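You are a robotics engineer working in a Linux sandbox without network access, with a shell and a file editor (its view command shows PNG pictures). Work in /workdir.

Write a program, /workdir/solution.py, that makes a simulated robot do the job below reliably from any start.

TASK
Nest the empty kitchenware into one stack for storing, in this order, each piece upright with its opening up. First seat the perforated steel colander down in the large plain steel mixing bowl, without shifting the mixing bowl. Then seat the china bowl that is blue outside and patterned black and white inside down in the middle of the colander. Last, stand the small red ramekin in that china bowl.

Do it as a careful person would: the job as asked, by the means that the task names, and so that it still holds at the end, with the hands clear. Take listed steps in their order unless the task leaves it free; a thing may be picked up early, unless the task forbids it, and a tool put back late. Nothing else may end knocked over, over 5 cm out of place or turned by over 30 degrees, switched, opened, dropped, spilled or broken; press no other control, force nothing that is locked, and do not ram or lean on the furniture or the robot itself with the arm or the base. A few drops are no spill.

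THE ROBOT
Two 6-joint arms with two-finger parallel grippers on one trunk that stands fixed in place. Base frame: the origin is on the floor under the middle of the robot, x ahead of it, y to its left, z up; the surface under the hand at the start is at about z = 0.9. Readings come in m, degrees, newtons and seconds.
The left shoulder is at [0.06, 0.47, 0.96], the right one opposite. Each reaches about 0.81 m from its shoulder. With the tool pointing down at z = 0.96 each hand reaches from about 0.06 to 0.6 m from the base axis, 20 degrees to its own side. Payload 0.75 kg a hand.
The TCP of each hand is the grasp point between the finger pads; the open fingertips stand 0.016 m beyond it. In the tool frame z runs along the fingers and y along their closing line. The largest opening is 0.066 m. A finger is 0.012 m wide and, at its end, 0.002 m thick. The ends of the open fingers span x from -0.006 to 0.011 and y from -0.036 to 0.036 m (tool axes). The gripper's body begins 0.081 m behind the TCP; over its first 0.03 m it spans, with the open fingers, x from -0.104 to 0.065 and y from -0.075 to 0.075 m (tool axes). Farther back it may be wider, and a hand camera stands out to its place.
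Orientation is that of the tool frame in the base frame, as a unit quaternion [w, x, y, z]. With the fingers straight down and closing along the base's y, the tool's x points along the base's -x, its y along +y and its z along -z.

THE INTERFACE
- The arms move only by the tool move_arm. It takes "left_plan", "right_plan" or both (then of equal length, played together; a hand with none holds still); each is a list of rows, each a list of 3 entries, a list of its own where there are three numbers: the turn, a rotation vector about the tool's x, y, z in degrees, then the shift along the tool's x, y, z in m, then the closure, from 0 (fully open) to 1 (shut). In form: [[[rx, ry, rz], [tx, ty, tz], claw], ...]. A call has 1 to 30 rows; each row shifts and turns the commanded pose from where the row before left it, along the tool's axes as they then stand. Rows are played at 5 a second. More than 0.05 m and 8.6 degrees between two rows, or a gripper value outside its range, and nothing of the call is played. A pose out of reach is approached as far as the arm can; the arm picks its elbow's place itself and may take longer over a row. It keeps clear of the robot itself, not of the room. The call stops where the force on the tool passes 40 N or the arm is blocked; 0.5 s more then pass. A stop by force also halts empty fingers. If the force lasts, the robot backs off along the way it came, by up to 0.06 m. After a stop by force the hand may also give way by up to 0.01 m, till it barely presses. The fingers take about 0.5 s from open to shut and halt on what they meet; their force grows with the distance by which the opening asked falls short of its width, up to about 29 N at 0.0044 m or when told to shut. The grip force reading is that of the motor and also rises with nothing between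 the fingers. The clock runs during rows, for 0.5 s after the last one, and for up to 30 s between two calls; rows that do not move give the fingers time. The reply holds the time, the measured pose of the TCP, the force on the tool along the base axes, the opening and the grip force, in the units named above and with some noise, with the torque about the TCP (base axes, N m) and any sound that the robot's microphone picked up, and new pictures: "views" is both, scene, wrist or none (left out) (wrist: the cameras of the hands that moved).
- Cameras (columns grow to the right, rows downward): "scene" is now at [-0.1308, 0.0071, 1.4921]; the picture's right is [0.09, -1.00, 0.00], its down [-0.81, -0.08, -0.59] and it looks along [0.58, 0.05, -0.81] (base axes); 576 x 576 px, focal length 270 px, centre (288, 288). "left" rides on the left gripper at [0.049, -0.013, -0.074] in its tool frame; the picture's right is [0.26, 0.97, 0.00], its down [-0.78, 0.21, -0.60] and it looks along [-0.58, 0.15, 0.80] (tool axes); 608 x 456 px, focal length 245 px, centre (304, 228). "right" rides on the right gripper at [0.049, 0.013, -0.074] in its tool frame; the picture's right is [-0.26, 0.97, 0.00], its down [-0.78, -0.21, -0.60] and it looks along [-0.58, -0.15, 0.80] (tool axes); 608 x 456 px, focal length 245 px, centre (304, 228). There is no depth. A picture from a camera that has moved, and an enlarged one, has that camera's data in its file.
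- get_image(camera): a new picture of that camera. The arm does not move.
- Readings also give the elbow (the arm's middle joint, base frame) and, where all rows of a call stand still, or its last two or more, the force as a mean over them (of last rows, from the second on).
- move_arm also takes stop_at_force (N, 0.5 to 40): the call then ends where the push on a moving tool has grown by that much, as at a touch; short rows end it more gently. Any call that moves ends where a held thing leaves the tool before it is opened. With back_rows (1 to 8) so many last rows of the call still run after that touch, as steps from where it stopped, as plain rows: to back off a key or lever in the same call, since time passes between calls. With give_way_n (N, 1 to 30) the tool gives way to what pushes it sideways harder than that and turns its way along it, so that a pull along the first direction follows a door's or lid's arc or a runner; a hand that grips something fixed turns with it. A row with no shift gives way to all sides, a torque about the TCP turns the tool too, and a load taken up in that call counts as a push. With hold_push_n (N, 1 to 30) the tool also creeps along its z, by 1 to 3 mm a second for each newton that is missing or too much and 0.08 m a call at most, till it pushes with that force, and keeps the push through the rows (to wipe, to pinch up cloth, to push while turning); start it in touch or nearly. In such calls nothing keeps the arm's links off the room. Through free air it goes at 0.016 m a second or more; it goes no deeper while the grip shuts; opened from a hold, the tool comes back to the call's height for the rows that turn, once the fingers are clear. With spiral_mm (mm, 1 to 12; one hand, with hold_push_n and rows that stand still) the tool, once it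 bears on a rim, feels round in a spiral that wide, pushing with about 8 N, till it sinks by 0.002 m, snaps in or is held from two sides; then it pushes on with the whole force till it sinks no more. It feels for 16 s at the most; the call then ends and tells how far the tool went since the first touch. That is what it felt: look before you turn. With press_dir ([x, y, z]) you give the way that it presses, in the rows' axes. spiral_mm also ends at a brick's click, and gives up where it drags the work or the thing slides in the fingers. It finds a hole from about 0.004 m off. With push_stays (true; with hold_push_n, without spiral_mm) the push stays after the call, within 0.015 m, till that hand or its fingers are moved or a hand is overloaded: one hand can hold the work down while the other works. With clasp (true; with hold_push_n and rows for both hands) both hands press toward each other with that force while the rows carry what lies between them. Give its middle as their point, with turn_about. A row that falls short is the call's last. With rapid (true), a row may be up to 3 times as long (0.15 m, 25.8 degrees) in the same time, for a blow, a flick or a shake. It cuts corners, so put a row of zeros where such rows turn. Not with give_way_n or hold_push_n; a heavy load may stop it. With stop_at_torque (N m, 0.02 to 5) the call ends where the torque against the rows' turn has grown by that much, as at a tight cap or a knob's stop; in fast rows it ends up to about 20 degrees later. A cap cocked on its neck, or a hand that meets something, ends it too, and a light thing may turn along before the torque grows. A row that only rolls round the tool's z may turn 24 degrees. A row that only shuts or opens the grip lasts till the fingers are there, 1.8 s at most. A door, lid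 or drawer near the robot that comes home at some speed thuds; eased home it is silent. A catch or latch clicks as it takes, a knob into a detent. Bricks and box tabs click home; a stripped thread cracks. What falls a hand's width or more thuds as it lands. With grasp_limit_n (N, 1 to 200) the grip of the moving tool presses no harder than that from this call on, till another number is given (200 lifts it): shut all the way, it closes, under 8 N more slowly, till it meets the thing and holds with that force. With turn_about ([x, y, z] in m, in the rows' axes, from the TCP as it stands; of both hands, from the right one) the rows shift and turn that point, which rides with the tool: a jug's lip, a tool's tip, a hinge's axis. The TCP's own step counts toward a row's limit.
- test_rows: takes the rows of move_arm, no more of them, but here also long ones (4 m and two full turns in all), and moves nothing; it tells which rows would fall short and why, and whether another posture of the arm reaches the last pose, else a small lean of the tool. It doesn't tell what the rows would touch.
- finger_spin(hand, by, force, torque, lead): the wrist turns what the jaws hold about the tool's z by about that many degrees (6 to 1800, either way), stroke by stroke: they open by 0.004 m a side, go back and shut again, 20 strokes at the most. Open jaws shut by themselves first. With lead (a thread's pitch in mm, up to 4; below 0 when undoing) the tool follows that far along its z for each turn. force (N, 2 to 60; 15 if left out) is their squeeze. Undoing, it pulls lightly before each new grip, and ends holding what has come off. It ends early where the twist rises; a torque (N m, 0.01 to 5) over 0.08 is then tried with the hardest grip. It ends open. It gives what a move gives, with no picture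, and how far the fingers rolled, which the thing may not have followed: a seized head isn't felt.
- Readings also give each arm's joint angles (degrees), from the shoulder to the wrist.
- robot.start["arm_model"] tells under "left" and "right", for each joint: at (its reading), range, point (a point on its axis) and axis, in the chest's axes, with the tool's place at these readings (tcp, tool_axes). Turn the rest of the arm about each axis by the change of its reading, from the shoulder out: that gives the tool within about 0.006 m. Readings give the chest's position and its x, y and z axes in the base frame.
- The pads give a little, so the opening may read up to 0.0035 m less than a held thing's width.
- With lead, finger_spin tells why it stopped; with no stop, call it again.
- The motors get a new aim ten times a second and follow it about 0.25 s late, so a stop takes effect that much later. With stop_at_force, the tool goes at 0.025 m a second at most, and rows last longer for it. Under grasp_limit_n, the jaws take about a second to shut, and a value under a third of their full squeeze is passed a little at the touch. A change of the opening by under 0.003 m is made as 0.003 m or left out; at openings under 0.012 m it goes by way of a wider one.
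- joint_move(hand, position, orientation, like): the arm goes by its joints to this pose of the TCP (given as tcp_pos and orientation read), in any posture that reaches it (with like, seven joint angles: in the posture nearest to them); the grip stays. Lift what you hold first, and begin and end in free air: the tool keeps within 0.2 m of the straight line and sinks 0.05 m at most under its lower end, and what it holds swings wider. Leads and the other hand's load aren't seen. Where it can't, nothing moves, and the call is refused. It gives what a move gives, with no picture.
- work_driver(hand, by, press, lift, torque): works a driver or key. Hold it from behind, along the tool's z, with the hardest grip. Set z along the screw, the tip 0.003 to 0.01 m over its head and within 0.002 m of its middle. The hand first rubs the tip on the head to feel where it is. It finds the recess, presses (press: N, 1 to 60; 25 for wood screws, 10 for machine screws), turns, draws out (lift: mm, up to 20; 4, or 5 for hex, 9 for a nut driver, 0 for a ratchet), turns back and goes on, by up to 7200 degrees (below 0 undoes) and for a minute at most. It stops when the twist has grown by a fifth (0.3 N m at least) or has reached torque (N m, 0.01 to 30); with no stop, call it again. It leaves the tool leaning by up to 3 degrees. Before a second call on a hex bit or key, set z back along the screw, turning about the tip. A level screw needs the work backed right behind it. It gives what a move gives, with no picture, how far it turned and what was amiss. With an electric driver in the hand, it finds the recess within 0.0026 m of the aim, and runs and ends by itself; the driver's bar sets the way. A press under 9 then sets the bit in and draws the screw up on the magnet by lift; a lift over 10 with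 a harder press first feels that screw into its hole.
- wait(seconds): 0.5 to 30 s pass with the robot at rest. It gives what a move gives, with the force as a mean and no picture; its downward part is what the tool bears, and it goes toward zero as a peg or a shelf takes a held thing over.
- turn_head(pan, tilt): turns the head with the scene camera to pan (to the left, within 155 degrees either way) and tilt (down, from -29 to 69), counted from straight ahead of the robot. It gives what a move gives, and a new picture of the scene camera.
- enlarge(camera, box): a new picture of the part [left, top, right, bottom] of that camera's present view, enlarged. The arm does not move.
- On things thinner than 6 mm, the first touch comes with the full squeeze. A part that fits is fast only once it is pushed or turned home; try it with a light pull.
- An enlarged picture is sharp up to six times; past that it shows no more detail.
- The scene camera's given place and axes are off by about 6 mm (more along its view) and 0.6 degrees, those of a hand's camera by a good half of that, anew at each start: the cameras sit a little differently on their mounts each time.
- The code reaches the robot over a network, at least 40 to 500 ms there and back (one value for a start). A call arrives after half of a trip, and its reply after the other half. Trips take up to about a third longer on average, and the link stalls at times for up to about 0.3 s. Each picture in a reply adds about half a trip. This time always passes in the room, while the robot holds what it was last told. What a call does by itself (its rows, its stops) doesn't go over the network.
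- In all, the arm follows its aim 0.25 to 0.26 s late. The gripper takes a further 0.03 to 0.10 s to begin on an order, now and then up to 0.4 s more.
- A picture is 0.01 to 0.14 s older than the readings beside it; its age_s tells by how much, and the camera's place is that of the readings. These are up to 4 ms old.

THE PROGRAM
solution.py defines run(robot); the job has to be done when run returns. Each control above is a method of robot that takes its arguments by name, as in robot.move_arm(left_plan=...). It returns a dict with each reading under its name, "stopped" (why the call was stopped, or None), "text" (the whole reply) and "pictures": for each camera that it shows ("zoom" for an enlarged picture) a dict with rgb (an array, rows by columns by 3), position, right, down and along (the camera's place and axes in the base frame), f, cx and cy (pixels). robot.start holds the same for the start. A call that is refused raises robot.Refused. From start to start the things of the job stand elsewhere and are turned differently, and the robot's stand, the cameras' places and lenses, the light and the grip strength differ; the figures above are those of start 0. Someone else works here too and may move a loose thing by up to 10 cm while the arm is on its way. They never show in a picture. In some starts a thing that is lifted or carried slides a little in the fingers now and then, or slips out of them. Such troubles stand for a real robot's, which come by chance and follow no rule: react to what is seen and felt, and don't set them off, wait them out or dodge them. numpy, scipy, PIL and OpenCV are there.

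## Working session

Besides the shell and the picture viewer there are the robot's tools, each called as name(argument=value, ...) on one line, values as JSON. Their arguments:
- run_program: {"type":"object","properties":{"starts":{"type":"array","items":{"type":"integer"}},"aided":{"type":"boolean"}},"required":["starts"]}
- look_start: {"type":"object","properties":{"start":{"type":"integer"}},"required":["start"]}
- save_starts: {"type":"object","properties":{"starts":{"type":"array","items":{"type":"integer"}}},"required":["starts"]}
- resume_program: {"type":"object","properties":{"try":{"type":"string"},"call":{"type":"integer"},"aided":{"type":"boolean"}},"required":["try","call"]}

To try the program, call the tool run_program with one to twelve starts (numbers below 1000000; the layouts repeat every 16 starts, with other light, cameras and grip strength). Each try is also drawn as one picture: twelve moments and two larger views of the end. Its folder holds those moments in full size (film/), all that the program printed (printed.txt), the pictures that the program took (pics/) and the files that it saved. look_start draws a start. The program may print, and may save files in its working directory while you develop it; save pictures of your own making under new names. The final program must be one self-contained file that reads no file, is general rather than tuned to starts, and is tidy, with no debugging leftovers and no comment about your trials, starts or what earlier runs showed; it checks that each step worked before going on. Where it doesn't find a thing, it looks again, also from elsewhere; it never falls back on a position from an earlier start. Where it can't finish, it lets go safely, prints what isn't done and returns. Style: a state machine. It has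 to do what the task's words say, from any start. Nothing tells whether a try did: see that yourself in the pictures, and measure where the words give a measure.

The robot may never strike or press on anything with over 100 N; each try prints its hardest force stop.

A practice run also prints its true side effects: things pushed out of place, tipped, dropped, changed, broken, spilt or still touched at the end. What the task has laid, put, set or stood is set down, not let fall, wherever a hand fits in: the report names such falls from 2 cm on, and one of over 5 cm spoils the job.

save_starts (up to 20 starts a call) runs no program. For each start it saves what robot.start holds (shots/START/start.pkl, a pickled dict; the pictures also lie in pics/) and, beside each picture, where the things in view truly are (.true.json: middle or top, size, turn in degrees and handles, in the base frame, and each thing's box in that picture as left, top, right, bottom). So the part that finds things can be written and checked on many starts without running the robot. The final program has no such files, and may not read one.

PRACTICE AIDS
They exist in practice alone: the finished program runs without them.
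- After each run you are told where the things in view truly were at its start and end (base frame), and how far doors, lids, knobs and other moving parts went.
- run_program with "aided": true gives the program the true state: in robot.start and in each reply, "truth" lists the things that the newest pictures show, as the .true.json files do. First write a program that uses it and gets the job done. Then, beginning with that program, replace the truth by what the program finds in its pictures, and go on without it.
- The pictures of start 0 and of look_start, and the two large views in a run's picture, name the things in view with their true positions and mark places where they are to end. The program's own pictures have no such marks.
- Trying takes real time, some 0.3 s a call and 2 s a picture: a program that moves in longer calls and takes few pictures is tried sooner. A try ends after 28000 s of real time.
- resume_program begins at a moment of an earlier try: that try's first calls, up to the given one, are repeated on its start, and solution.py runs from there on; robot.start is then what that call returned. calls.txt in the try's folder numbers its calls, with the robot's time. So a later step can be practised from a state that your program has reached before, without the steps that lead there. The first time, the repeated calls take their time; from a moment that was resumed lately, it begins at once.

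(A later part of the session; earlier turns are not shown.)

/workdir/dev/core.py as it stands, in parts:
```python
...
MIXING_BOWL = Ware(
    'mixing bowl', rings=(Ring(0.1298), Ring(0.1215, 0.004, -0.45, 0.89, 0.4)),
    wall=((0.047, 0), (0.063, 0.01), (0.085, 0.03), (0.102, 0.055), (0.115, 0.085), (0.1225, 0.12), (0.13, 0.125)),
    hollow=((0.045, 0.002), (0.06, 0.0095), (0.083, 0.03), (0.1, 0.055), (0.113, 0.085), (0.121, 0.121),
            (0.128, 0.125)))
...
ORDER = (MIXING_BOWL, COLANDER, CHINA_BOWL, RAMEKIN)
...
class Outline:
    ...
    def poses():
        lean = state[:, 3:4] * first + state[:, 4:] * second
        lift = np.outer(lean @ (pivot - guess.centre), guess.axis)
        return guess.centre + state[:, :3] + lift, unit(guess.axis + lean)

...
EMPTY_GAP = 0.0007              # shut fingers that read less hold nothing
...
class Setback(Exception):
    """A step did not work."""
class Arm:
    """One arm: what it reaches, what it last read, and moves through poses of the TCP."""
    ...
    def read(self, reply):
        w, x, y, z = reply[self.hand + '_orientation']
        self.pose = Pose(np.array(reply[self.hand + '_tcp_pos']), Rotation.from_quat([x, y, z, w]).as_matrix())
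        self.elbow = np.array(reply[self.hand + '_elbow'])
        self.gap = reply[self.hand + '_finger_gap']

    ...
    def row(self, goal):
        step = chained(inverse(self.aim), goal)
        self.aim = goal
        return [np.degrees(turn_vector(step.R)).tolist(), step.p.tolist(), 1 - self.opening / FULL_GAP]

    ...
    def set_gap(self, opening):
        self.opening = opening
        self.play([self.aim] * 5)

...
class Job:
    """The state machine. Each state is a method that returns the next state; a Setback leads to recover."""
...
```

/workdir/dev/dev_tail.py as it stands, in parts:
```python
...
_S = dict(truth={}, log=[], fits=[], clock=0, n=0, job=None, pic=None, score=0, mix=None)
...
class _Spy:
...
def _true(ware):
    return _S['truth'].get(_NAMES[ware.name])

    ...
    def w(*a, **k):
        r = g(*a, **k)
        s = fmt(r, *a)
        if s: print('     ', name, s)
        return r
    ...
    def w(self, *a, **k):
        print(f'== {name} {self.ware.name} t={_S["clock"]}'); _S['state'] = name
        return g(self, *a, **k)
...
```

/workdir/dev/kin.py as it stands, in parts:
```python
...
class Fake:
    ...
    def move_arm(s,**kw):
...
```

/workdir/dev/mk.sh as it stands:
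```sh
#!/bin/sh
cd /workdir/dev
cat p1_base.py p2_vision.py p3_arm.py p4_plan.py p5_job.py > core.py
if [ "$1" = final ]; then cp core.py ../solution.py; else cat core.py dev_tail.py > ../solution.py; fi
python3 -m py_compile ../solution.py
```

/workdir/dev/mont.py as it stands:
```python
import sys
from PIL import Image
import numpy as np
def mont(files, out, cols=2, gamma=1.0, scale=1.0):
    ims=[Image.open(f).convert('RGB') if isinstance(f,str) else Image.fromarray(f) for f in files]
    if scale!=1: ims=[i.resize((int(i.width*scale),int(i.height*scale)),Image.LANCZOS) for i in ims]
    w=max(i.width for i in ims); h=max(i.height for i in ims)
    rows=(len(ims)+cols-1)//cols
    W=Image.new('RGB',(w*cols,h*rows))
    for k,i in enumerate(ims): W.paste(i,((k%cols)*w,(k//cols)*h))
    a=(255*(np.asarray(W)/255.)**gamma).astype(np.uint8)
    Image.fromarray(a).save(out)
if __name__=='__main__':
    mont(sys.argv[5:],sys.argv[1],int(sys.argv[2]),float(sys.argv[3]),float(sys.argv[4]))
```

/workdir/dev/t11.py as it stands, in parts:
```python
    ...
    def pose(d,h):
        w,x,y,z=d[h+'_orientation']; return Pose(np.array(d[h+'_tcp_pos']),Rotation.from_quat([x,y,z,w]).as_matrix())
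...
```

View /workdir/runs/027_start1013/film.png

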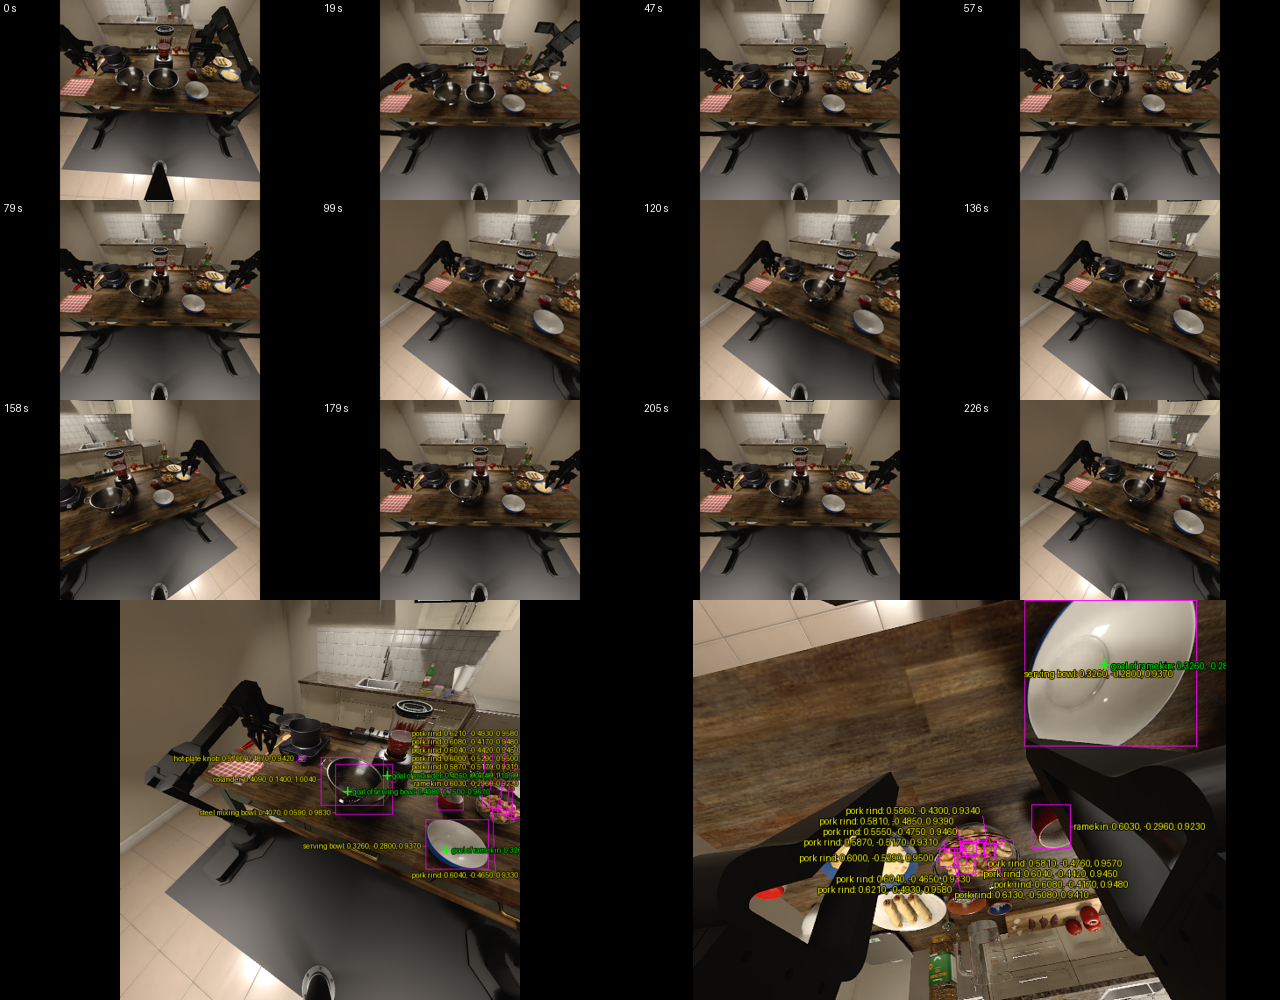

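```bash
cd /workdir/runs/027_start1013; sed -n 8,50p calls.txt | tr '\n' ';'; echo; ls pics | grep png | head -40 | tr '\n' ' '; ls film; cat printed.txt | tail -5; cp ../../solution.py ../../dev/solution_v2.py
```

```text
8 11.3 s enlarge;9 14.7 s move_arm;10 14.9 s get_image;11 15.4 s enlarge;12 18.5 s move_arm;13 18.8 s get_image;14 21.6 s move_arm;15 23.2 s move_arm;16 25.4 s move_arm;17 29.1 s move_arm;18 29.4 s get_image;19 33.6 s move_arm;20 35.5 s move_arm;21 37.3 s move_arm;22 39.2 s move_arm;23 42.1 s move_arm;24 45.3 s move_arm;25 46.5 s turn_head;26 46.9 s enlarge;27 48.6 s turn_head;28 49.6 s enlarge;29 52.3 s turn_head;30 52.6 s enlarge;31 54.2 s turn_head;32 55.3 s enlarge;33 55.8 s enlarge;34 57.4 s turn_head;35 57.7 s enlarge;36 61.2 s move_arm;37 61.5 s get_image;38 62.0 s enlarge;39 65.6 s move_arm;40 65.9 s get_image;41 68.5 s move_arm;42 69.8 s move_arm;43 72.2 s move_arm;44 75.3 s move_arm;45 76.6 s turn_head;46 77.0 s enlarge;47 78.5 s turn_head;48 79.7 s enlarge;49 80.2 s enlarge;50 80.7 s enlarge;
000_left.png 000_right.png 000_scene.png 002_scene.png 003_zoom.png 004_zoom.png 005_scene.png 006_zoom.png 007_scene.png 008_zoom.png 010_right.png 011_zoom.png 014_left.png 020_left.png 030_scene.png 031_zoom.png 032_scene.png 033_zoom.png 034_scene.png 035_zoom.png 036_scene.png 037_zoom.png 038_zoom.png 039_scene.png 040_zoom.png 042_right.png 043_zoom.png 046_left.png 052_scene.png 053_zoom.png 054_scene.png 055_zoom.png 056_zoom.png 057_zoom.png 058_scene.png 059_zoom.png 060_scene.png 061_zoom.png 062_zoom.png 064_right.png 00_0s.png
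01_19s.png
02_47s.png
03_57s.png
04_79s.png
05_99s.png
06_120s.png
07_136s.png
08_158s.png
09_179s.png
10_205s.png
11_226s.png
colander: no hand reaches it
colander: no hand reaches it
colander: no hand reaches it
colander: no hand reaches it
Not done: nesting the colander, the china bowl, the ramekin.
```

```bash
cd /workdir/dev; python3 - <<'EOF'
from tools import *
d='/workdir/runs/027_start1013/pics/'
ims=[(255*(np.asarray(Image.open(d+f).convert('RGB'))/255)**.65).astype(np.uint8) for f in ('020_left.png','033_zoom.png','042_right.png','046_left.png')]
ims=[cv2.resize(i,(608,456)) if i.shape[0]==456 else np.pad(cv2.resize(i,(456,456)),((0,0),(0,152),(0,0))) for i in ims]
mont(ims,'/workdir/pics/a.png',2)
EOF
```

```text
(no output)
```

View /workdir/pics/a.png

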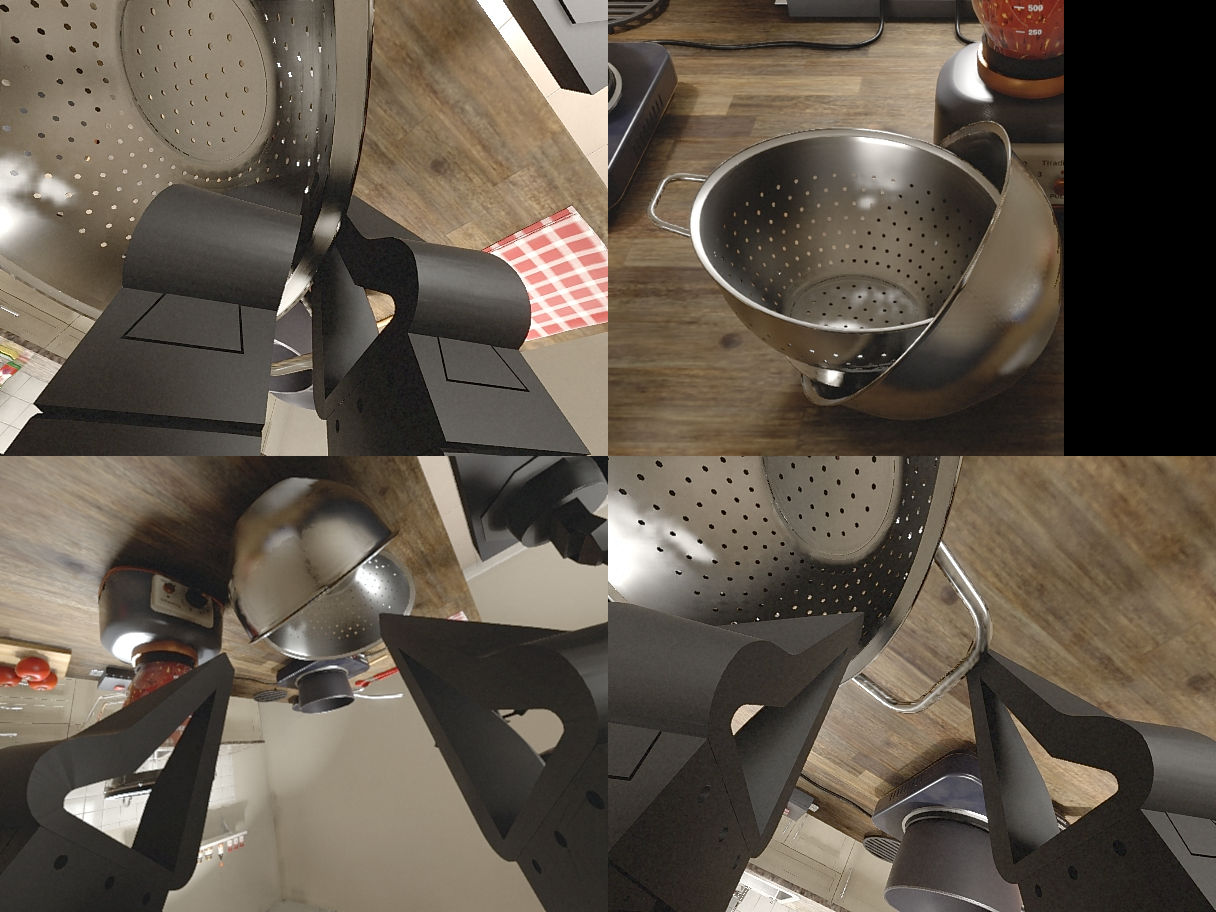

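```bash
cd /workdir/dev && cat > exp_slip.py <<'EOF'

_rng = np.random.default_rng()
_play = Arm.play
def _p(self, poses):
    job = _S['job']
    if job.ware is _WARE and self is job.arm and _S.get('state') in ('lift', 'carry') and not _S.get('lost'):
        if 'when' not in _S: _S['when'] = ('lift', _rng.uniform(.75, .95)) if _rng.random() < _PLIFT else ('carry', _rng.uniform(.1, .8))
        if _S['when'][0] == _S['state']:
            _S['lost'] = True; k = int(_S['when'][1] * len(poses)); h = self.hand + '_plan'
            _play(self, poses[:k])
            rest = (poses[k:] + poses[-1:] * 8)[:12]
            r = self.robot.move_arm(**{h: [self.row(p) for p in rest]}, grasp_limit_n=1); self.read(r); self.aim = self.pose
            if self.gap > EMPTY_GAP: self.set_gap(0.03); self.set_gap(0.0)
            self.read(self.robot.move_arm(**{h: [self.row(self.aim)] * 5}, grasp_limit_n=200))
            self.robot.get_image(camera='scene')
            print('LOST', _S['when'][0], round(_S['when'][1], 2), 'tcp', (self.pose.p * 1000).round(), *[(w.name[:3], _true(w)['centre'], _true(w)['tilt']) for w in (MIXING_BOWL, _WARE)])
            raise Setback('lost on purpose')
    _play(self, poses)
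Arm.play = _p
_np = Job.next_piece
def _n2(self):
    if len(self.stack) > ORDER.index(_WARE) or self.setbacks > _GIVEUP: return None
    return _np(self)
Job.next_piece = _n2
EOF
./mk.sh; (cat core.py dev_tail.py exp_slip.py; echo "_WARE=COLANDER; _PLIFT=.35; _GIVEUP=3") > ../solution.py
```

```text
(no output)
```

run_program(starts=[0,1,2,3,4,5,6,7,8,9,10,14], aided=true)

```text
start 0: the program ran to its end; ended at 43 s after 29 calls; force stops 0; side effects: none; picture: runs/028_start0/film.png
truly, at the start (base frame, m): colander middle [0.41, 0.33, 0.962], turned -90.0 degrees; steel mixing bowl middle [0.4, 0.05, 0.962], turned -90.0 degrees; serving bowl middle [0.4, -0.253, 0.937], turned 10.0 degrees; ramekin middle [0.607, -0.244, 0.923], turned -14.0 degrees; pork rind middle [0.555, -0.425, 0.946], turned -72.0 degrees; pork rind middle [0.581, -0.426, 0.957], turned -104.0 degrees; hot plate knob middle [0.57, 0.537, 0.942], turned to -90.0 degrees (shut -90.0, open 90.0); pork rind middle [0.581, -0.435, 0.939], turned -68.0 degrees; pork rind middle [0.6, -0.479, 0.95], turned -49.0 degrees; pork rind middle [0.587, -0.467, 0.931], turned -36.0 degrees; pork rind middle [0.586, -0.38, 0.934], turned -150.0 degrees; pork rind middle [0.621, -0.443, 0.958], turned 22.0 degrees; pork rind middle [0.604, -0.391, 0.945], turned -147.0 degrees; pork rind middle [0.614, -0.458, 0.941], turned -25.0 degrees; pork rind middle [0.604, -0.414, 0.933], turned -166.0 degrees; pork rind middle [0.608, -0.367, 0.948], turned -142.0 degrees
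truly, at the end (base frame, m): colander middle [0.403, 0.049, 0.974], turned -96.0 degrees; steel mixing bowl middle [0.403, 0.049, 0.962], turned -99.0 degrees; serving bowl middle [0.4, -0.253, 0.937], turned 10.0 degrees; ramekin middle [0.607, -0.244, 0.923], turned -14.0 degrees; pork rind middle [0.555, -0.425, 0.946], turned -72.0 degrees; hot plate knob middle [0.57, 0.537, 0.942], turned to -90.0 degrees (shut -90.0, open 90.0); pork rind middle [0.581, -0.426, 0.957], turned -104.0 degrees; pork rind middle [0.581, -0.435, 0.939], turned -68.0 degrees; pork rind middle [0.6, -0.479, 0.95], turned -49.0 degrees; pork rind middle [0.587, -0.467, 0.931], turned -36.0 degrees; pork rind middle [0.586, -0.38, 0.934], turned -150.0 degrees; pork rind middle [0.621, -0.443, 0.958], turned 22.0 degrees; pork rind middle [0.604, -0.391, 0.945], turned -147.0 degrees; pork rind middle [0.614, -0.458, 0.941], turned -25.0 degrees; pork rind middle [0.604, -0.414, 0.933], turned -166.0 degrees; pork rind middle [0.608, -0.367, 0.948], turned -142.0 degrees
truly, parts that move: hot plate knob turns from -90 (shut) to 90 (open) degrees: -90 at the start, -90 to -90 on the way, -90 at the end; left table drawer slides from 0 (shut) to 340 (open) mm: 0 at the start, 0 to 0 on the way, 0 at the end; blender speed dial turns from -60 (shut) to 60 (open) degrees: -60 at the start, -60 to -60 on the way, -60 at the end; middle table drawer slides from 0 (shut) to 340 (open) mm: 0 at the start, 0 to 0 on the way, 0 at the end; blender pulse button slides from 0 (shut) to 3 (open) mm: -0 at the start, -0 to -0 on the way, -0 at the end; right table drawer slides from 0 (shut) to 340 (open) mm: 0 at the start, 0 to 0 on the way, 0 at the end
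LOST carry 0.67 tcp [ 327.  145. 1171.] ('mix', [0.403, 0.049, 0.962], 0) ('col', [0.403, 0.049, 0.974], 2)
colander: lost on purpose
Not done: nesting the china bowl, the ramekin.

start 1: the program ran to its end; ended at 107 s after 67 calls; force stops 0; side effects: none; picture: runs/028_start1/film.png
truly, at the start (base frame, m): colander middle [0.41, 0.23, 0.962], turned -90.0 degrees; steel mixing bowl middle [0.33, -0.093, 0.962], turned -89.0 degrees; serving bowl middle [0.335, -0.44, 0.937], turned 129.0 degrees; ramekin middle [0.558, -0.306, 0.923], turned -91.0 degrees; hot plate knob middle [0.57, 0.437, 0.942], turned to -90.0 degrees (shut -90.0, open 90.0); tea towel middle [0.365, 0.761, 0.903], its own corners [[0.265, 0.634, 0.901], [0.271, 0.634, 0.903], [0.27, 0.642, 0.904], [0.267, 0.645, 0.907]], 26% lying open; left table drawer middle [0.449, 0.54, 0.765], slid to 0.0 (shut 0.0, open 0.34); pork rind middle [0.555, -0.525, 0.946], turned -73.0 degrees; saucepan middle [0.664, 0.548, 1.032], turned 142.0 degrees; pork rind middle [0.608, -0.467, 0.948], turned -142.0 degrees; pork rind middle [0.581, -0.526, 0.957], turned -104.0 degrees; pork rind middle [0.604, -0.492, 0.945], turned -147.0 degrees
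truly, at the end (base frame, m): colander middle [0.324, -0.106, 0.974], turned -30.0 degrees; steel mixing bowl middle [0.324, -0.106, 0.962], turned -87.0 degrees; serving bowl middle [0.335, -0.44, 0.937], turned 129.0 degrees; ramekin middle [0.558, -0.306, 0.923], turned -91.0 degrees; hot plate knob middle [0.57, 0.437, 0.942], turned to -90.0 degrees (shut -90.0, open 90.0); tea towel middle [0.365, 0.761, 0.903], its own corners [[0.265, 0.634, 0.901], [0.271, 0.634, 0.903], [0.27, 0.642, 0.904], [0.267, 0.645, 0.907]], 26% lying open; left table drawer middle [0.449, 0.54, 0.765], slid to 0.0 (shut 0.0, open 0.34); saucepan middle [0.664, 0.548, 1.032], turned 142.0 degrees
truly, parts that move: hot plate knob turns from -90 (shut) to 90 (open) degrees: -90 at the start, -90 to -90 on the way, -90 at the end; left table drawer slides from 0 (shut) to 340 (open) mm: 0 at the start, 0 to 0 on the way, 0 at the end; blender speed dial turns from -60 (shut) to 60 (open) degrees: -60 at the start, -60 to -60 on the way, -60 at the end; blender pulse button slides from 0 (shut) to 3 (open) mm: -0 at the start, -0 to -0 on the way, -0 at the end; middle table drawer slides from 0 (shut) to 340 (open) mm: 0 at the start, 0 to 0 on the way, 0 at the end
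LOST carry 0.37 tcp [ 336.  120. 1168.] ('mix', [0.324, -0.105, 0.962], 0) ('col', [0.368, 0.144, 0.962], 0)
colander: lost on purpose
Not done: nesting the china bowl, the ramekin.

start 2: the program ran to its end; ended at 42 s after 29 calls; force stops 0; side effects: none; picture: runs/028_start2/film.png
truly, at the start (base frame, m): colander middle [0.46, 0.33, 0.962], turned -90.0 degrees; steel mixing bowl middle [0.45, 0.05, 0.962], turned -90.0 degrees; serving bowl middle [0.371, -0.272, 0.937], turned -124.0 degrees; ramekin middle [0.709, -0.175, 0.923], turned -62.0 degrees; pork rind middle [0.605, -0.425, 0.946], turned -72.0 degrees; pork rind middle [0.631, -0.426, 0.957], turned -104.0 degrees; hot plate knob middle [0.62, 0.537, 0.942], turned to -90.0 degrees (shut -90.0, open 90.0); pork rind middle [0.631, -0.435, 0.939], turned -68.0 degrees; pork rind middle [0.65, -0.479, 0.95], turned -49.0 degrees; pork rind middle [0.636, -0.38, 0.934], turned -150.0 degrees; pork rind middle [0.654, -0.391, 0.945], turned -147.0 degrees; pork rind middle [0.671, -0.443, 0.958], turned 22.0 degrees; pork rind middle [0.664, -0.458, 0.941], turned -25.0 degrees; pork rind middle [0.654, -0.414, 0.933], turned -166.0 degrees; pork rind middle [0.658, -0.367, 0.948], turned -142.0 degrees; pork rind middle [0.669, -0.43, 0.941], turned 174.0 degrees
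truly, at the end (base frame, m): colander middle [0.439, 0.057, 0.974], turned -88.0 degrees; steel mixing bowl middle [0.439, 0.056, 0.962], turned -92.0 degrees; serving bowl middle [0.371, -0.272, 0.937], turned -124.0 degrees; ramekin middle [0.709, -0.175, 0.923], turned -62.0 degrees; pork rind middle [0.605, -0.425, 0.946], turned -72.0 degrees; hot plate knob middle [0.62, 0.537, 0.942], turned to -90.0 degrees (shut -90.0, open 90.0); pork rind middle [0.631, -0.426, 0.957], turned -104.0 degrees; pork rind middle [0.631, -0.435, 0.939], turned -68.0 degrees; pork rind middle [0.65, -0.479, 0.95], turned -49.0 degrees; pork rind middle [0.636, -0.38, 0.934], turned -150.0 degrees; pork rind middle [0.654, -0.391, 0.945], turned -147.0 degrees; pork rind middle [0.671, -0.443, 0.958], turned 22.0 degrees; pork rind middle [0.664, -0.458, 0.941], turned -25.0 degrees; pork rind middle [0.654, -0.414, 0.933], turned -166.0 degrees; pork rind middle [0.658, -0.367, 0.948], turned -142.0 degrees; pork rind middle [0.669, -0.43, 0.941], turned 174.0 degrees
truly, parts that move: hot plate knob turns from -90 (shut) to 90 (open) degrees: -90 at the start, -90 to -90 on the way, -90 at the end; left table drawer slides from 0 (shut) to 340 (open) mm: 0 at the start, 0 to 0 on the way, 0 at the end; blender speed dial turns from -60 (shut) to 60 (open) degrees: -60 at the start, -60 to -60 on the way, -60 at the end; blender pulse button slides from 0 (shut) to 3 (open) mm: -0 at the start, -0 to -0 on the way, -0 at the end; middle table drawer slides from 0 (shut) to 340 (open) mm: 0 at the start, 0 to 0 on the way, 0 at the end
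LOST carry 0.78 tcp [ 374.  134. 1170.] ('mix', [0.439, 0.056, 0.962], 0) ('col', [0.439, 0.057, 0.974], 3)
colander: lost on purpose
Not done: nesting the china bowl, the ramekin.

start 3: the program ran to its end; ended at 129 s after 95 calls; force stops 0; side effects: none; picture: runs/028_start3/film.png
truly, at the start (base frame, m): colander middle [0.41, 0.23, 0.962], turned -90.0 degrees; steel mixing bowl middle [0.39, -0.089, 0.962], turned -88.0 degrees; serving bowl middle [0.337, -0.354, 0.937], turned 8.0 degrees; ramekin middle [0.607, -0.339, 0.923], turned -39.0 degrees; hot plate knob middle [0.57, 0.437, 0.942], turned to -90.0 degrees (shut -90.0, open 90.0); tea towel middle [0.365, 0.761, 0.903], its own corners [[0.265, 0.634, 0.901], [0.271, 0.634, 0.903], [0.27, 0.642, 0.904], [0.267, 0.645, 0.907]], 26% lying open; left table drawer middle [0.449, 0.54, 0.765], slid to 0.0 (shut 0.0, open 0.34); saucepan middle [0.664, 0.548, 1.032], turned 142.0 degrees; pork rind middle [0.608, -0.467, 0.948], turned -142.0 degrees; pork rind middle [0.581, -0.526, 0.957], turned -104.0 degrees
truly, at the end (base frame, m): colander middle [0.39, -0.09, 0.974], turned -82.0 degrees; steel mixing bowl middle [0.39, -0.09, 0.962], turned -87.0 degrees; serving bowl middle [0.337, -0.354, 0.937], turned 8.0 degrees; ramekin middle [0.607, -0.339, 0.923], turned -39.0 degrees; hot plate knob middle [0.57, 0.437, 0.942], turned to -90.0 degrees (shut -90.0, open 90.0); tea towel middle [0.365, 0.761, 0.903], its own corners [[0.265, 0.634, 0.901], [0.271, 0.634, 0.903], [0.27, 0.642, 0.904], [0.267, 0.645, 0.907]], 26% lying open; left table drawer middle [0.449, 0.54, 0.765], slid to 0.0 (shut 0.0, open 0.34); saucepan middle [0.664, 0.548, 1.032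], turned 142.0 degrees
truly, parts that move: hot plate knob turns from -90 (shut) to 90 (open) degrees: -90 at the start, -90 to -90 on the way, -90 at the end; left table drawer slides from 0 (shut) to 340 (open) mm: 0 at the start, 0 to 0 on the way, 0 at the end; blender speed dial turns from -60 (shut) to 60 (open) degrees: -60 at the start, -60 to -60 on the way, -60 at the end; blender pulse button slides from 0 (shut) to 3 (open) mm: -0 at the start, -0 to -0 on the way, -0 at the end; middle table drawer slides from 0 (shut) to 340 (open) mm: 0 at the start, 0 to 0 on the way, 0 at the end
colander: it is not in the fingers
LOST lift 0.76 tcp [ 309.  380. 1173.] ('mix', [0.39, -0.089, 0.962], 0) ('col', [0.304, 0.399, 0.962], 0)
colander: lost on purpose
Not done: nesting the china bowl, the ramekin.

start 4: the program ran to its end; ended at 99 s after 71 calls; force stops 0; side effects: none; picture: runs/028_start4/film.png
truly, at the start (base frame, m): colander middle [0.424, 0.349, 0.962], turned 7.0 degrees; steel mixing bowl middle [0.37, 0.062, 0.962], turned 178.0 degrees; serving bowl middle [0.34, -0.226, 0.937], turned 39.0 degrees; ramekin middle [0.579, -0.126, 0.923], turned 40.0 degrees; pork rind middle [0.555, -0.375, 0.946], turned -72.0 degrees; pork rind middle [0.581, -0.376, 0.957], turned -104.0 degrees; pork rind middle [0.6, -0.429, 0.95], turned -49.0 degrees; pork rind middle [0.581, -0.385, 0.939], turned -68.0 degrees; hot plate knob middle [0.57, 0.587, 0.942], turned to -90.0 degrees (shut -90.0, open 90.0); pork rind middle [0.587, -0.417, 0.931], turned -36.0 degrees; pork rind middle [0.614, -0.408, 0.941], turned -25.0 degrees; pork rind middle [0.621, -0.393, 0.958], turned 22.0 degrees; pork rind middle [0.619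, -0.38, 0.941], turned 174.0 degrees; pork rind middle [0.634, -0.428, 0.949], turned -23.0 degrees; large glass bowl middle [0.615, -0.375, 0.938], turned -90.0 degrees; pork rind middle [0.608, -0.317, 0.948], turned -142.0 degrees
truly, at the end (base frame, m): colander middle [0.371, 0.061, 0.974], turned 40.0 degrees; steel mixing bowl middle [0.371, 0.061, 0.962], turned 177.0 degrees; serving bowl middle [0.34, -0.226, 0.937], turned 39.0 degrees; ramekin middle [0.579, -0.126, 0.923], turned 40.0 degrees; hot plate knob middle [0.57, 0.587, 0.942], turned to -90.0 degrees (shut -90.0, open 90.0)
truly, parts that move: hot plate knob turns from -90 (shut) to 90 (open) degrees: -90 at the start, -90 to -90 on the way, -90 at the end; left table drawer slides from 0 (shut) to 340 (open) mm: 0 at the start, 0 to 0 on the way, 0 at the end; blender speed dial turns from -60 (shut) to 60 (open) degrees: -60 at the start, -60 to -60 on the way, -60 at the end; middle table drawer slides from 0 (shut) to 340 (open) mm: 0 at the start, 0 to 0 on the way, 0 at the end; blender pulse button slides from 0 (shut) to 3 (open) mm: -0 at the start, -0 to -0 on the way, -0 at the end
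LOST lift 0.94 tcp [ 401.  468. 1155.] ('mix', [0.37, 0.062, 0.962], 0) ('col', [0.387, 0.465, 0.962], 0)
colander: lost on purpose
Not done: nesting the china bowl, the ramekin.

start 5: the program ran to its end; ended at 51 s after 29 calls; force stops 0; side effects: none; picture: runs/028_start5/film.png
truly, at the start (base frame, m): colander middle [0.41, 0.28, 0.962], turned -90.0 degrees; steel mixing bowl middle [0.4, 0.0, 0.962], turned -90.0 degrees; serving bowl middle [0.326, -0.28, 0.937], turned -119.0 degrees; ramekin middle [0.603, -0.296, 0.923], turned 146.0 degrees; pork rind middle [0.555, -0.475, 0.946], turned -72.0 degrees; pork rind middle [0.581, -0.476, 0.957], turned -104.0 degrees; hot plate knob middle [0.57, 0.487, 0.942], turned to -90.0 degrees (shut -90.0, open 90.0); pork rind middle [0.581, -0.485, 0.939], turned -68.0 degrees; pork rind middle [0.586, -0.43, 0.934], turned -150.0 degrees; pork rind middle [0.587, -0.517, 0.931], turned -36.0 degrees; pork rind middle [0.6, -0.529, 0.95], turned -49.0 degrees; pork rind middle [0.604, -0.441, 0.945], turned -147.0 degrees; pork rind middle [0.608, -0.417, 0.948], turned -142.0 degrees; pork rind middle [0.604, -0.464, 0.933], turned -166.0 degrees; pork rind middle [0.621, -0.493, 0.958], turned 22.0 degrees; pork rind middle [0.614, -0.508, 0.941], turned -25.0 degrees
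truly, at the end (base frame, m): colander middle [0.409, 0.007, 0.974], turned -92.0 degrees; steel mixing bowl middle [0.408, 0.007, 0.962], turned -81.0 degrees; serving bowl middle [0.326, -0.28, 0.937], turned -119.0 degrees; ramekin middle [0.603, -0.296, 0.923], turned 146.0 degrees; pork rind middle [0.555, -0.475, 0.946], turned -72.0 degrees; hot plate knob middle [0.57, 0.487, 0.942], turned to -90.0 degrees (shut -90.0, open 90.0); pork rind middle [0.581, -0.476, 0.957], turned -104.0 degrees; pork rind middle [0.581, -0.485, 0.939], turned -68.0 degrees; pork rind middle [0.586, -0.43, 0.934], turned -150.0 degrees; pork rind middle [0.587, -0.517, 0.931], turned -36.0 degrees; pork rind middle [0.6, -0.529, 0.95], turned -49.0 degrees; pork rind middle [0.604, -0.441, 0.945], turned -147.0 degrees; pork rind middle [0.608, -0.417, 0.948], turned -142.0 degrees; pork rind middle [0.604, -0.464, 0.933], turned -166.0 degrees; pork rind middle [0.621, -0.493, 0.958], turned 22.0 degrees; pork rind middle [0.614, -0.508, 0.941], turned -25.0 degrees
truly, parts that move: hot plate knob turns from -90 (shut) to 90 (open) degrees: -90 at the start, -90 to -90 on the way, -90 at the end; left table drawer slides from 0 (shut) to 340 (open) mm: 0 at the start, 0 to 0 on the way, 0 at the end; blender speed dial turns from -60 (shut) to 60 (open) degrees: -60 at the start, -60 to -60 on the way, -60 at the end; blender pulse button slides from 0 (shut) to 3 (open) mm: -0 at the start, -0 to -0 on the way, -0 at the end; middle table drawer slides from 0 (shut) to 340 (open) mm: 0 at the start, 0 to 0 on the way, 0 at the end
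LOST carry 0.79 tcp [ 329.   90. 1163.] ('mix', [0.408, 0.007, 0.962], 0) ('col', [0.409, 0.007, 0.974], 3)
colander: lost on purpose
Not done: nesting the china bowl, the ramekin.

start 6: the program ran to its end; ended at 50 s after 33 calls; force stops 0; side effects: none; picture: runs/028_start6/film.png
truly, at the start (base frame, m): colander middle [0.41, 0.18, 0.962], turned -90.0 degrees; steel mixing bowl middle [0.4, -0.1, 0.962], turned -90.0 degrees; serving bowl middle [0.368, -0.43, 0.937], turned 78.0 degrees; ramekin middle [0.668, -0.308, 0.923], turned -177.0 degrees; hot plate knob middle [0.57, 0.387, 0.942], turned to -90.0 degrees (shut -90.0, open 90.0); tea towel middle [0.365, 0.711, 0.903], its own corners [[0.265, 0.584, 0.901], [0.271, 0.584, 0.903], [0.27, 0.592, 0.904], [0.267, 0.595, 0.907]], 26% lying open; left table drawer middle [0.449, 0.49, 0.765], slid to 0.0 (shut 0.0, open 0.34); saucepan middle [0.664, 0.498, 1.032], turned 142.0 degrees; blender pulse button middle [0.603, -0.13, 0.949], slid to -0.0 (shut 0.0, open 0.003); blender lid middle [0.695, -0.099, 1.248], turned 89.0 degrees; clear filler cap middle [0.695, -0.098, 1.245], turned 89.0 degrees; blender jar middle [0.695, -0.111, 1.138], turned 89.0 degrees
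truly, at the end (base frame, m): colander middle [0.402, -0.109, 0.974], turned -84.0 degrees; steel mixing bowl middle [0.402, -0.109, 0.962], turned -95.0 degrees; serving bowl middle [0.368, -0.43, 0.937], turned 78.0 degrees; ramekin middle [0.668, -0.308, 0.923], turned -177.0 degrees; hot plate knob middle [0.57, 0.387, 0.942], turned to -90.0 degrees (shut -90.0, open 90.0); tea towel middle [0.365, 0.711, 0.903], its own corners [[0.265, 0.584, 0.901], [0.271, 0.584, 0.903], [0.27, 0.592, 0.904], [0.267, 0.595, 0.907]], 26% lying open; pork rind middle [0.555, -0.575, 0.946], turned -73.0 degrees; pork rind middle [0.581, -0.576, 0.957], turned -104.0 degrees; pork rind middle [0.608, -0.517, 0.948], turned -142.0 degrees; pork rind middle [0.581, -0.585, 0.939], turned -68.0 degrees; pork rind middle [0.604, -0.542, 0.945], turned -147.0 degrees; pork rind middle [0.604, -0.565, 0.933], turned -166.0 degrees; pork rind middle [0.587, -0.617, 0.931], turned -36.0 degrees; pork rind middle [0.621, -0.593, 0.958], turned 22.0 degrees; pork rind middle [0.6, -0.629, 0.95], turned -49.0 degrees; large glass bowl middle [0.615, -0.575, 0.938], turned -90.0 degrees
truly, parts that move: hot plate knob turns from -90 (shut) to 90 (open) degrees: -90 at the start, -90 to -90 on the way, -90 at the end; left table drawer slides from 0 (shut) to 340 (open) mm: 0 at the start, 0 to 0 on the way, 0 at the end; blender pulse button slides from 0 (shut) to 3 (open) mm: -0 at the start, -0 to -0 on the way, -0 at the end; blender speed dial turns from -60 (shut) to 60 (open) degrees: -60 at the start, -60 to -60 on the way, -60 at the end; middle table drawer slides from 0 (shut) to 340 (open) mm: 0 at the start, 0 to 0 on the way, 0 at the end
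LOST carry 0.55 tcp [ 323.  -13. 1161.] ('mix', [0.405, -0.099, 0.963], 1) ('col', [0.39, -0.06, 1.049], 31)
colander: lost on purpose
colander: a move ended early: stopped in row 10 (left hand): the held thing left the tool; the commanded pose is now the measured one
Not done: nesting the china bowl, the ramekin.

start 7: the program ran to its end; ended at 149 s after 83 calls; force stops 0; side effects: none; picture: runs/028_start7/film.png
truly, at the start (base frame, m): colander middle [0.46, 0.23, 0.962], turned -90.0 degrees; steel mixing bowl middle [0.398, -0.125, 0.962], turned -174.0 degrees; serving bowl middle [0.365, -0.418, 0.937], turned -7.0 degrees; ramekin middle [0.634, -0.264, 0.923], turned 123.0 degrees; hot plate knob middle [0.62, 0.437, 0.942], turned to -90.0 degrees (shut -90.0, open 90.0); tea towel middle [0.415, 0.761, 0.903], its own corners [[0.315, 0.634, 0.901], [0.321, 0.634, 0.903], [0.32, 0.642, 0.904], [0.317, 0.645, 0.907]], 26% lying open; left table drawer middle [0.499, 0.54, 0.765], slid to 0.0 (shut 0.0, open 0.34)
truly, at the end (base frame, m): colander middle [0.398, -0.128, 0.974], turned -67.0 degrees; steel mixing bowl middle [0.398, -0.127, 0.962], turned -171.0 degrees; serving bowl middle [0.365, -0.418, 0.937], turned -7.0 degrees; ramekin middle [0.634, -0.264, 0.923], turned 123.0 degrees; hot plate knob middle [0.62, 0.437, 0.942], turned to -90.0 degrees (shut -90.0, open 90.0); tea towel middle [0.415, 0.761, 0.903], its own corners [[0.315, 0.634, 0.901], [0.321, 0.634, 0.903], [0.32, 0.642, 0.904], [0.317, 0.645, 0.907]], 26% lying open; left table drawer middle [0.499, 0.54, 0.765], slid to 0.0 (shut 0.0, open 0.34)
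truly, parts that move: hot plate knob turns from -90 (shut) to 90 (open) degrees: -90 at the start, -90 to -90 on the way, -90 at the end; left table drawer slides from 0 (shut) to 340 (open) mm: 0 at the start, 0 to 0 on the way, 0 at the end; blender speed dial turns from -60 (shut) to 60 (open) degrees: -60 at the start, -60 to -60 on the way, -60 at the end; blender pulse button slides from 0 (shut) to 3 (open) mm: -0 at the start, -0 to -0 on the way, -0 at the end; middle table drawer slides from 0 (shut) to 340 (open) mm: 0 at the start, 0 to 0 on the way, 0 at the end
colander: it is not where it was
LOST lift 0.81 tcp [ 435.  293. 1153.] ('mix', [0.398, -0.125, 0.962], 0) ('col', [0.442, 0.254, 0.962], 0)
colander: lost on purpose
Not done: nesting the china bowl, the ramekin.

start 8: the program ran to its end; ended at 100 s after 65 calls; force stops 0; side effects: none; picture: runs/028_start8/film.png
truly, at the start (base frame, m): colander middle [0.41, 0.23, 0.962], turned -90.0 degrees; steel mixing bowl middle [0.4, -0.05, 0.962], turned -90.0 degrees; serving bowl middle [0.39, -0.369, 0.937], turned 27.0 degrees; ramekin middle [0.644, -0.27, 0.923], turned 148.0 degrees; hot plate knob middle [0.57, 0.437, 0.942], turned to -90.0 degrees (shut -90.0, open 90.0); tea towel middle [0.365, 0.761, 0.903], its own corners [[0.265, 0.634, 0.901], [0.271, 0.634, 0.903], [0.27, 0.642, 0.904], [0.267, 0.645, 0.907]], 26% lying open; left table drawer middle [0.449, 0.54, 0.765], slid to 0.0 (shut 0.0, open 0.34); saucepan middle [0.664, 0.548, 1.032], turned 142.0 degrees
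truly, at the end (base frame, m): colander middle [0.401, -0.051, 0.974], turned -84.0 degrees; steel mixing bowl middle [0.4, -0.051, 0.962], turned -90.0 degrees; serving bowl middle [0.39, -0.369, 0.937], turned 27.0 degrees; ramekin middle [0.644, -0.27, 0.923], turned 148.0 degrees; hot plate knob middle [0.57, 0.437, 0.942], turned to -90.0 degrees (shut -90.0, open 90.0); tea towel middle [0.365, 0.761, 0.903], its own corners [[0.265, 0.634, 0.901], [0.271, 0.634, 0.903], [0.27, 0.642, 0.904], [0.267, 0.645, 0.907]], 26% lying open; left table drawer middle [0.449, 0.54, 0.765], slid to 0.0 (shut 0.0, open 0.34); saucepan middle [0.664, 0.548, 1.032], turned 142.0 degrees
truly, parts that move: hot plate knob turns from -90 (shut) to 90 (open) degrees: -90 at the start, -90 to -90 on the way, -90 at the end; left table drawer slides from 0 (shut) to 340 (open) mm: 0 at the start, 0 to 0 on the way, 0 at the end; blender speed dial turns from -60 (shut) to 60 (open) degrees: -60 at the start, -60 to -60 on the way, -60 at the end; middle table drawer slides from 0 (shut) to 340 (open) mm: 0 at the start, 0 to 0 on the way, 0 at the end; blender pulse button slides from 0 (shut) to 3 (open) mm: -0 at the start, -0 to -0 on the way, -0 at the end
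LOST lift 0.81 tcp [ 355.  313. 1177.] ('mix', [0.401, -0.05, 0.962], 0) ('col', [0.319, 0.355, 0.962], 0)
colander: lost on purpose
Not done: nesting the china bowl, the ramekin.

start 9: the program ran to its end; ended at 111 s after 84 calls; force stops 0; side effects: mixing bowl tipped; mixing bowl was pushed out of place; picture: runs/028_start9/film.png
truly, at the start (base frame, m): colander middle [0.41, 0.28, 0.962], turned -90.0 degrees; steel mixing bowl middle [0.4, 0.0, 0.962], turned -90.0 degrees; serving bowl middle [0.331, -0.352, 0.937], turned -52.0 degrees; ramekin middle [0.652, -0.199, 0.923], turned 77.0 degrees; pork rind middle [0.555, -0.475, 0.946], turned -72.0 degrees; pork rind middle [0.581, -0.476, 0.957], turned -104.0 degrees; hot plate knob middle [0.57, 0.487, 0.942], turned to -90.0 degrees (shut -90.0, open 90.0); pork rind middle [0.567, -0.46, 0.932], turned -95.0 degrees; pork rind middle [0.581, -0.485, 0.939], turned -68.0 degrees; pork rind middle [0.586, -0.43, 0.934], turned -150.0 degrees; pork rind middle [0.587, -0.517, 0.931], turned -36.0 degrees; pork rind middle [0.6, -0.529, 0.95], turned -49.0 degrees; pork rind middle [0.604, -0.441, 0.945], turned -147.0 degrees; pork rind middle [0.608, -0.417, 0.948], turned -142.0 degrees; pork rind middle [0.604, -0.464, 0.933], turned -166.0 degrees; pork rind middle [0.621, -0.493, 0.958], turned 22.0 degrees
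truly, at the end (base frame, m): colander middle [0.404, 0.132, 1.004], turned -84.0 degrees; steel mixing bowl middle [0.397, 0.05, 0.983], turned -108.0 degrees; serving bowl middle [0.331, -0.352, 0.937], turned -52.0 degrees; ramekin middle [0.652, -0.199, 0.923], turned 77.0 degrees; pork rind middle [0.555, -0.475, 0.946], turned -72.0 degrees; pork rind middle [0.581, -0.476, 0.957], turned -104.0 degrees; pork rind middle [0.567, -0.46, 0.932], turned -95.0 degrees; hot plate knob middle [0.57, 0.487, 0.942], turned to -90.0 degrees (shut -90.0, open 90.0); pork rind middle [0.581, -0.485, 0.939], turned -68.0 degrees; pork rind middle [0.586, -0.43, 0.934], turned -150.0 degrees; pork rind middle [0.587, -0.517, 0.931], turned -36.0 degrees; pork rind middle [0.6, -0.529, 0.95], turned -49.0 degrees; pork rind middle [0.604, -0.441, 0.945], turned -147.0 degrees; pork rind middle [0.608, -0.417, 0.948], turned -142.0 degrees; pork rind middle [0.604, -0.464, 0.933], turned -166.0 degrees; pork rind middle [0.621, -0.493, 0.958], turned 22.0 degrees
truly, parts that move: hot plate knob turns from -90 (shut) to 90 (open) degrees: -90 at the start, -90 to -90 on the way, -90 at the end; left table drawer slides from 0 (shut) to 340 (open) mm: 0 at the start, 0 to 0 on the way, 0 at the end; blender speed dial turns from -60 (shut) to 60 (open) degrees: -60 at the start, -60 to -60 on the way, -60 at the end; blender pulse button slides from 0 (shut) to 3 (open) mm: -0 at the start, -0 to -0 on the way, -0 at the end; middle table drawer slides from 0 (shut) to 340 (open) mm: 0 at the start, 0 to 0 on the way, 0 at the end; right table drawer slides from 0 (shut) to 340 (open) mm: 0 at the start, 0 to 0 on the way, 0 at the end
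LOST carry 0.4 tcp [ 346.  110. 1174.] ('mix', [0.396, 0.05, 0.983], 47) ('col', [0.404, 0.131, 1.004], 10)
colander: lost on purpose
The stack is not where it was.
colander: it is not where it was
colander: no hand reaches it
colander: no hand reaches it
Not done: nesting the colander, the china bowl, the ramekin.

start 10: the program ran to its end; ended at 105 s after 66 calls; force stops 0; side effects: none; picture: runs/028_start10/film.png
truly, at the start (base frame, m): colander middle [0.41, 0.23, 0.962], turned -90.0 degrees; steel mixing bowl middle [0.378, -0.082, 0.962], turned 1.0 degrees; serving bowl middle [0.326, -0.382, 0.937], turned 96.0 degrees; ramekin middle [0.643, -0.227, 0.923], turned 154.0 degrees; hot plate knob middle [0.57, 0.437, 0.942], turned to -90.0 degrees (shut -90.0, open 90.0); tea towel middle [0.365, 0.761, 0.903], its own corners [[0.265, 0.634, 0.901], [0.271, 0.634, 0.903], [0.27, 0.642, 0.904], [0.267, 0.645, 0.907]], 26% lying open; left table drawer middle [0.449, 0.54, 0.765], slid to 0.0 (shut 0.0, open 0.34); saucepan middle [0.664, 0.548, 1.032], turned 142.0 degrees; blender pulse button middle [0.603, -0.08, 0.949], slid to -0.0 (shut 0.0, open 0.003)
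truly, at the end (base frame, m): colander middle [0.379, -0.082, 0.974], turned -87.0 degrees; steel mixing bowl middle [0.378, -0.082, 0.962], turned 1.0 degrees; serving bowl middle [0.326, -0.382, 0.937], turned 96.0 degrees; ramekin middle [0.643, -0.227, 0.923], turned 154.0 degrees; hot plate knob middle [0.57, 0.437, 0.942], turned to -90.0 degrees (shut -90.0, open 90.0); tea towel middle [0.365, 0.761, 0.903], its own corners [[0.265, 0.634, 0.901], [0.271, 0.634, 0.903], [0.27, 0.642, 0.904], [0.267, 0.645, 0.907]], 26% lying open; left table drawer middle [0.449, 0.54, 0.765], slid to 0.0 (shut 0.0, open 0.34); saucepan middle [0.664, 0.548, 1.032], turned 142.0 degrees
truly, parts that move: hot plate knob turns from -90 (shut) to 90 (open) degrees: -90 at the start, -90 to -90 on the way, -90 at the end; left table drawer slides from 0 (shut) to 340 (open) mm: 0 at the start, 0 to 0 on the way, 0 at the end; blender pulse button slides from 0 (shut) to 3 (open) mm: -0 at the start, -0 to -0 on the way, -0 at the end; blender speed dial turns from -60 (shut) to 60 (open) degrees: -60 at the start, -60 to -60 on the way, -60 at the end; middle table drawer slides from 0 (shut) to 340 (open) mm: 0 at the start, 0 to 0 on the way, 0 at the end
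LOST lift 0.95 tcp [ 365.  329. 1167.] ('mix', [0.378, -0.082, 0.962], 0) ('col', [0.357, 0.323, 0.962], 0)
colander: lost on purpose
Not done: nesting the china bowl, the ramekin.

start 14: the program ran to its end; ended at 99 s after 65 calls; force stops 0; side effects: none; picture: runs/028_start14/film.png
truly, at the start (base frame, m): colander middle [0.51, 0.28, 0.962], turned -90.0 degrees; steel mixing bowl middle [0.5, 0.0, 0.962], turned -90.0 degrees; serving bowl middle [0.444, -0.284, 0.937], turned 2.0 degrees; ramekin middle [0.647, -0.232, 0.923], turned -31.0 degrees; hot plate knob middle [0.67, 0.487, 0.942], turned to -90.0 degrees (shut -90.0, open 90.0); pork rind middle [0.681, -0.476, 0.957], turned -104.0 degrees; pork rind middle [0.681, -0.485, 0.939], turned -68.0 degrees
truly, at the end (base frame, m): colander middle [0.5, -0.001, 0.974], turned -84.0 degrees; steel mixing bowl middle [0.5, -0.001, 0.962], turned -89.0 degrees; serving bowl middle [0.444, -0.284, 0.937], turned 2.0 degrees; ramekin middle [0.647, -0.232, 0.923], turned -31.0 degrees; hot plate knob middle [0.67, 0.487, 0.942], turned to -90.0 degrees (shut -90.0, open 90.0)
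truly, parts that move: hot plate knob turns from -90 (shut) to 90 (open) degrees: -90 at the start, -90 to -90 on the way, -90 at the end; left table drawer slides from 0 (shut) to 340 (open) mm: 0 at the start, 0 to 0 on the way, 0 at the end; blender speed dial turns from -60 (shut) to 60 (open) degrees: -60 at the start, -60 to -60 on the way, -60 at the end; blender pulse button slides from 0 (shut) to 3 (open) mm: -0 at the start, -0 to -0 on the way, -0 at the end; middle table drawer slides from 0 (shut) to 340 (open) mm: 0 at the start, 0 to 0 on the way, 0 at the end
LOST lift 0.77 tcp [ 458.  369. 1177.] ('mix', [0.5, 0.0, 0.962], 0) ('col', [0.447, 0.369, 0.962], 0)
colander: lost on purpose
Not done: nesting the china bowl, the ramekin.
```

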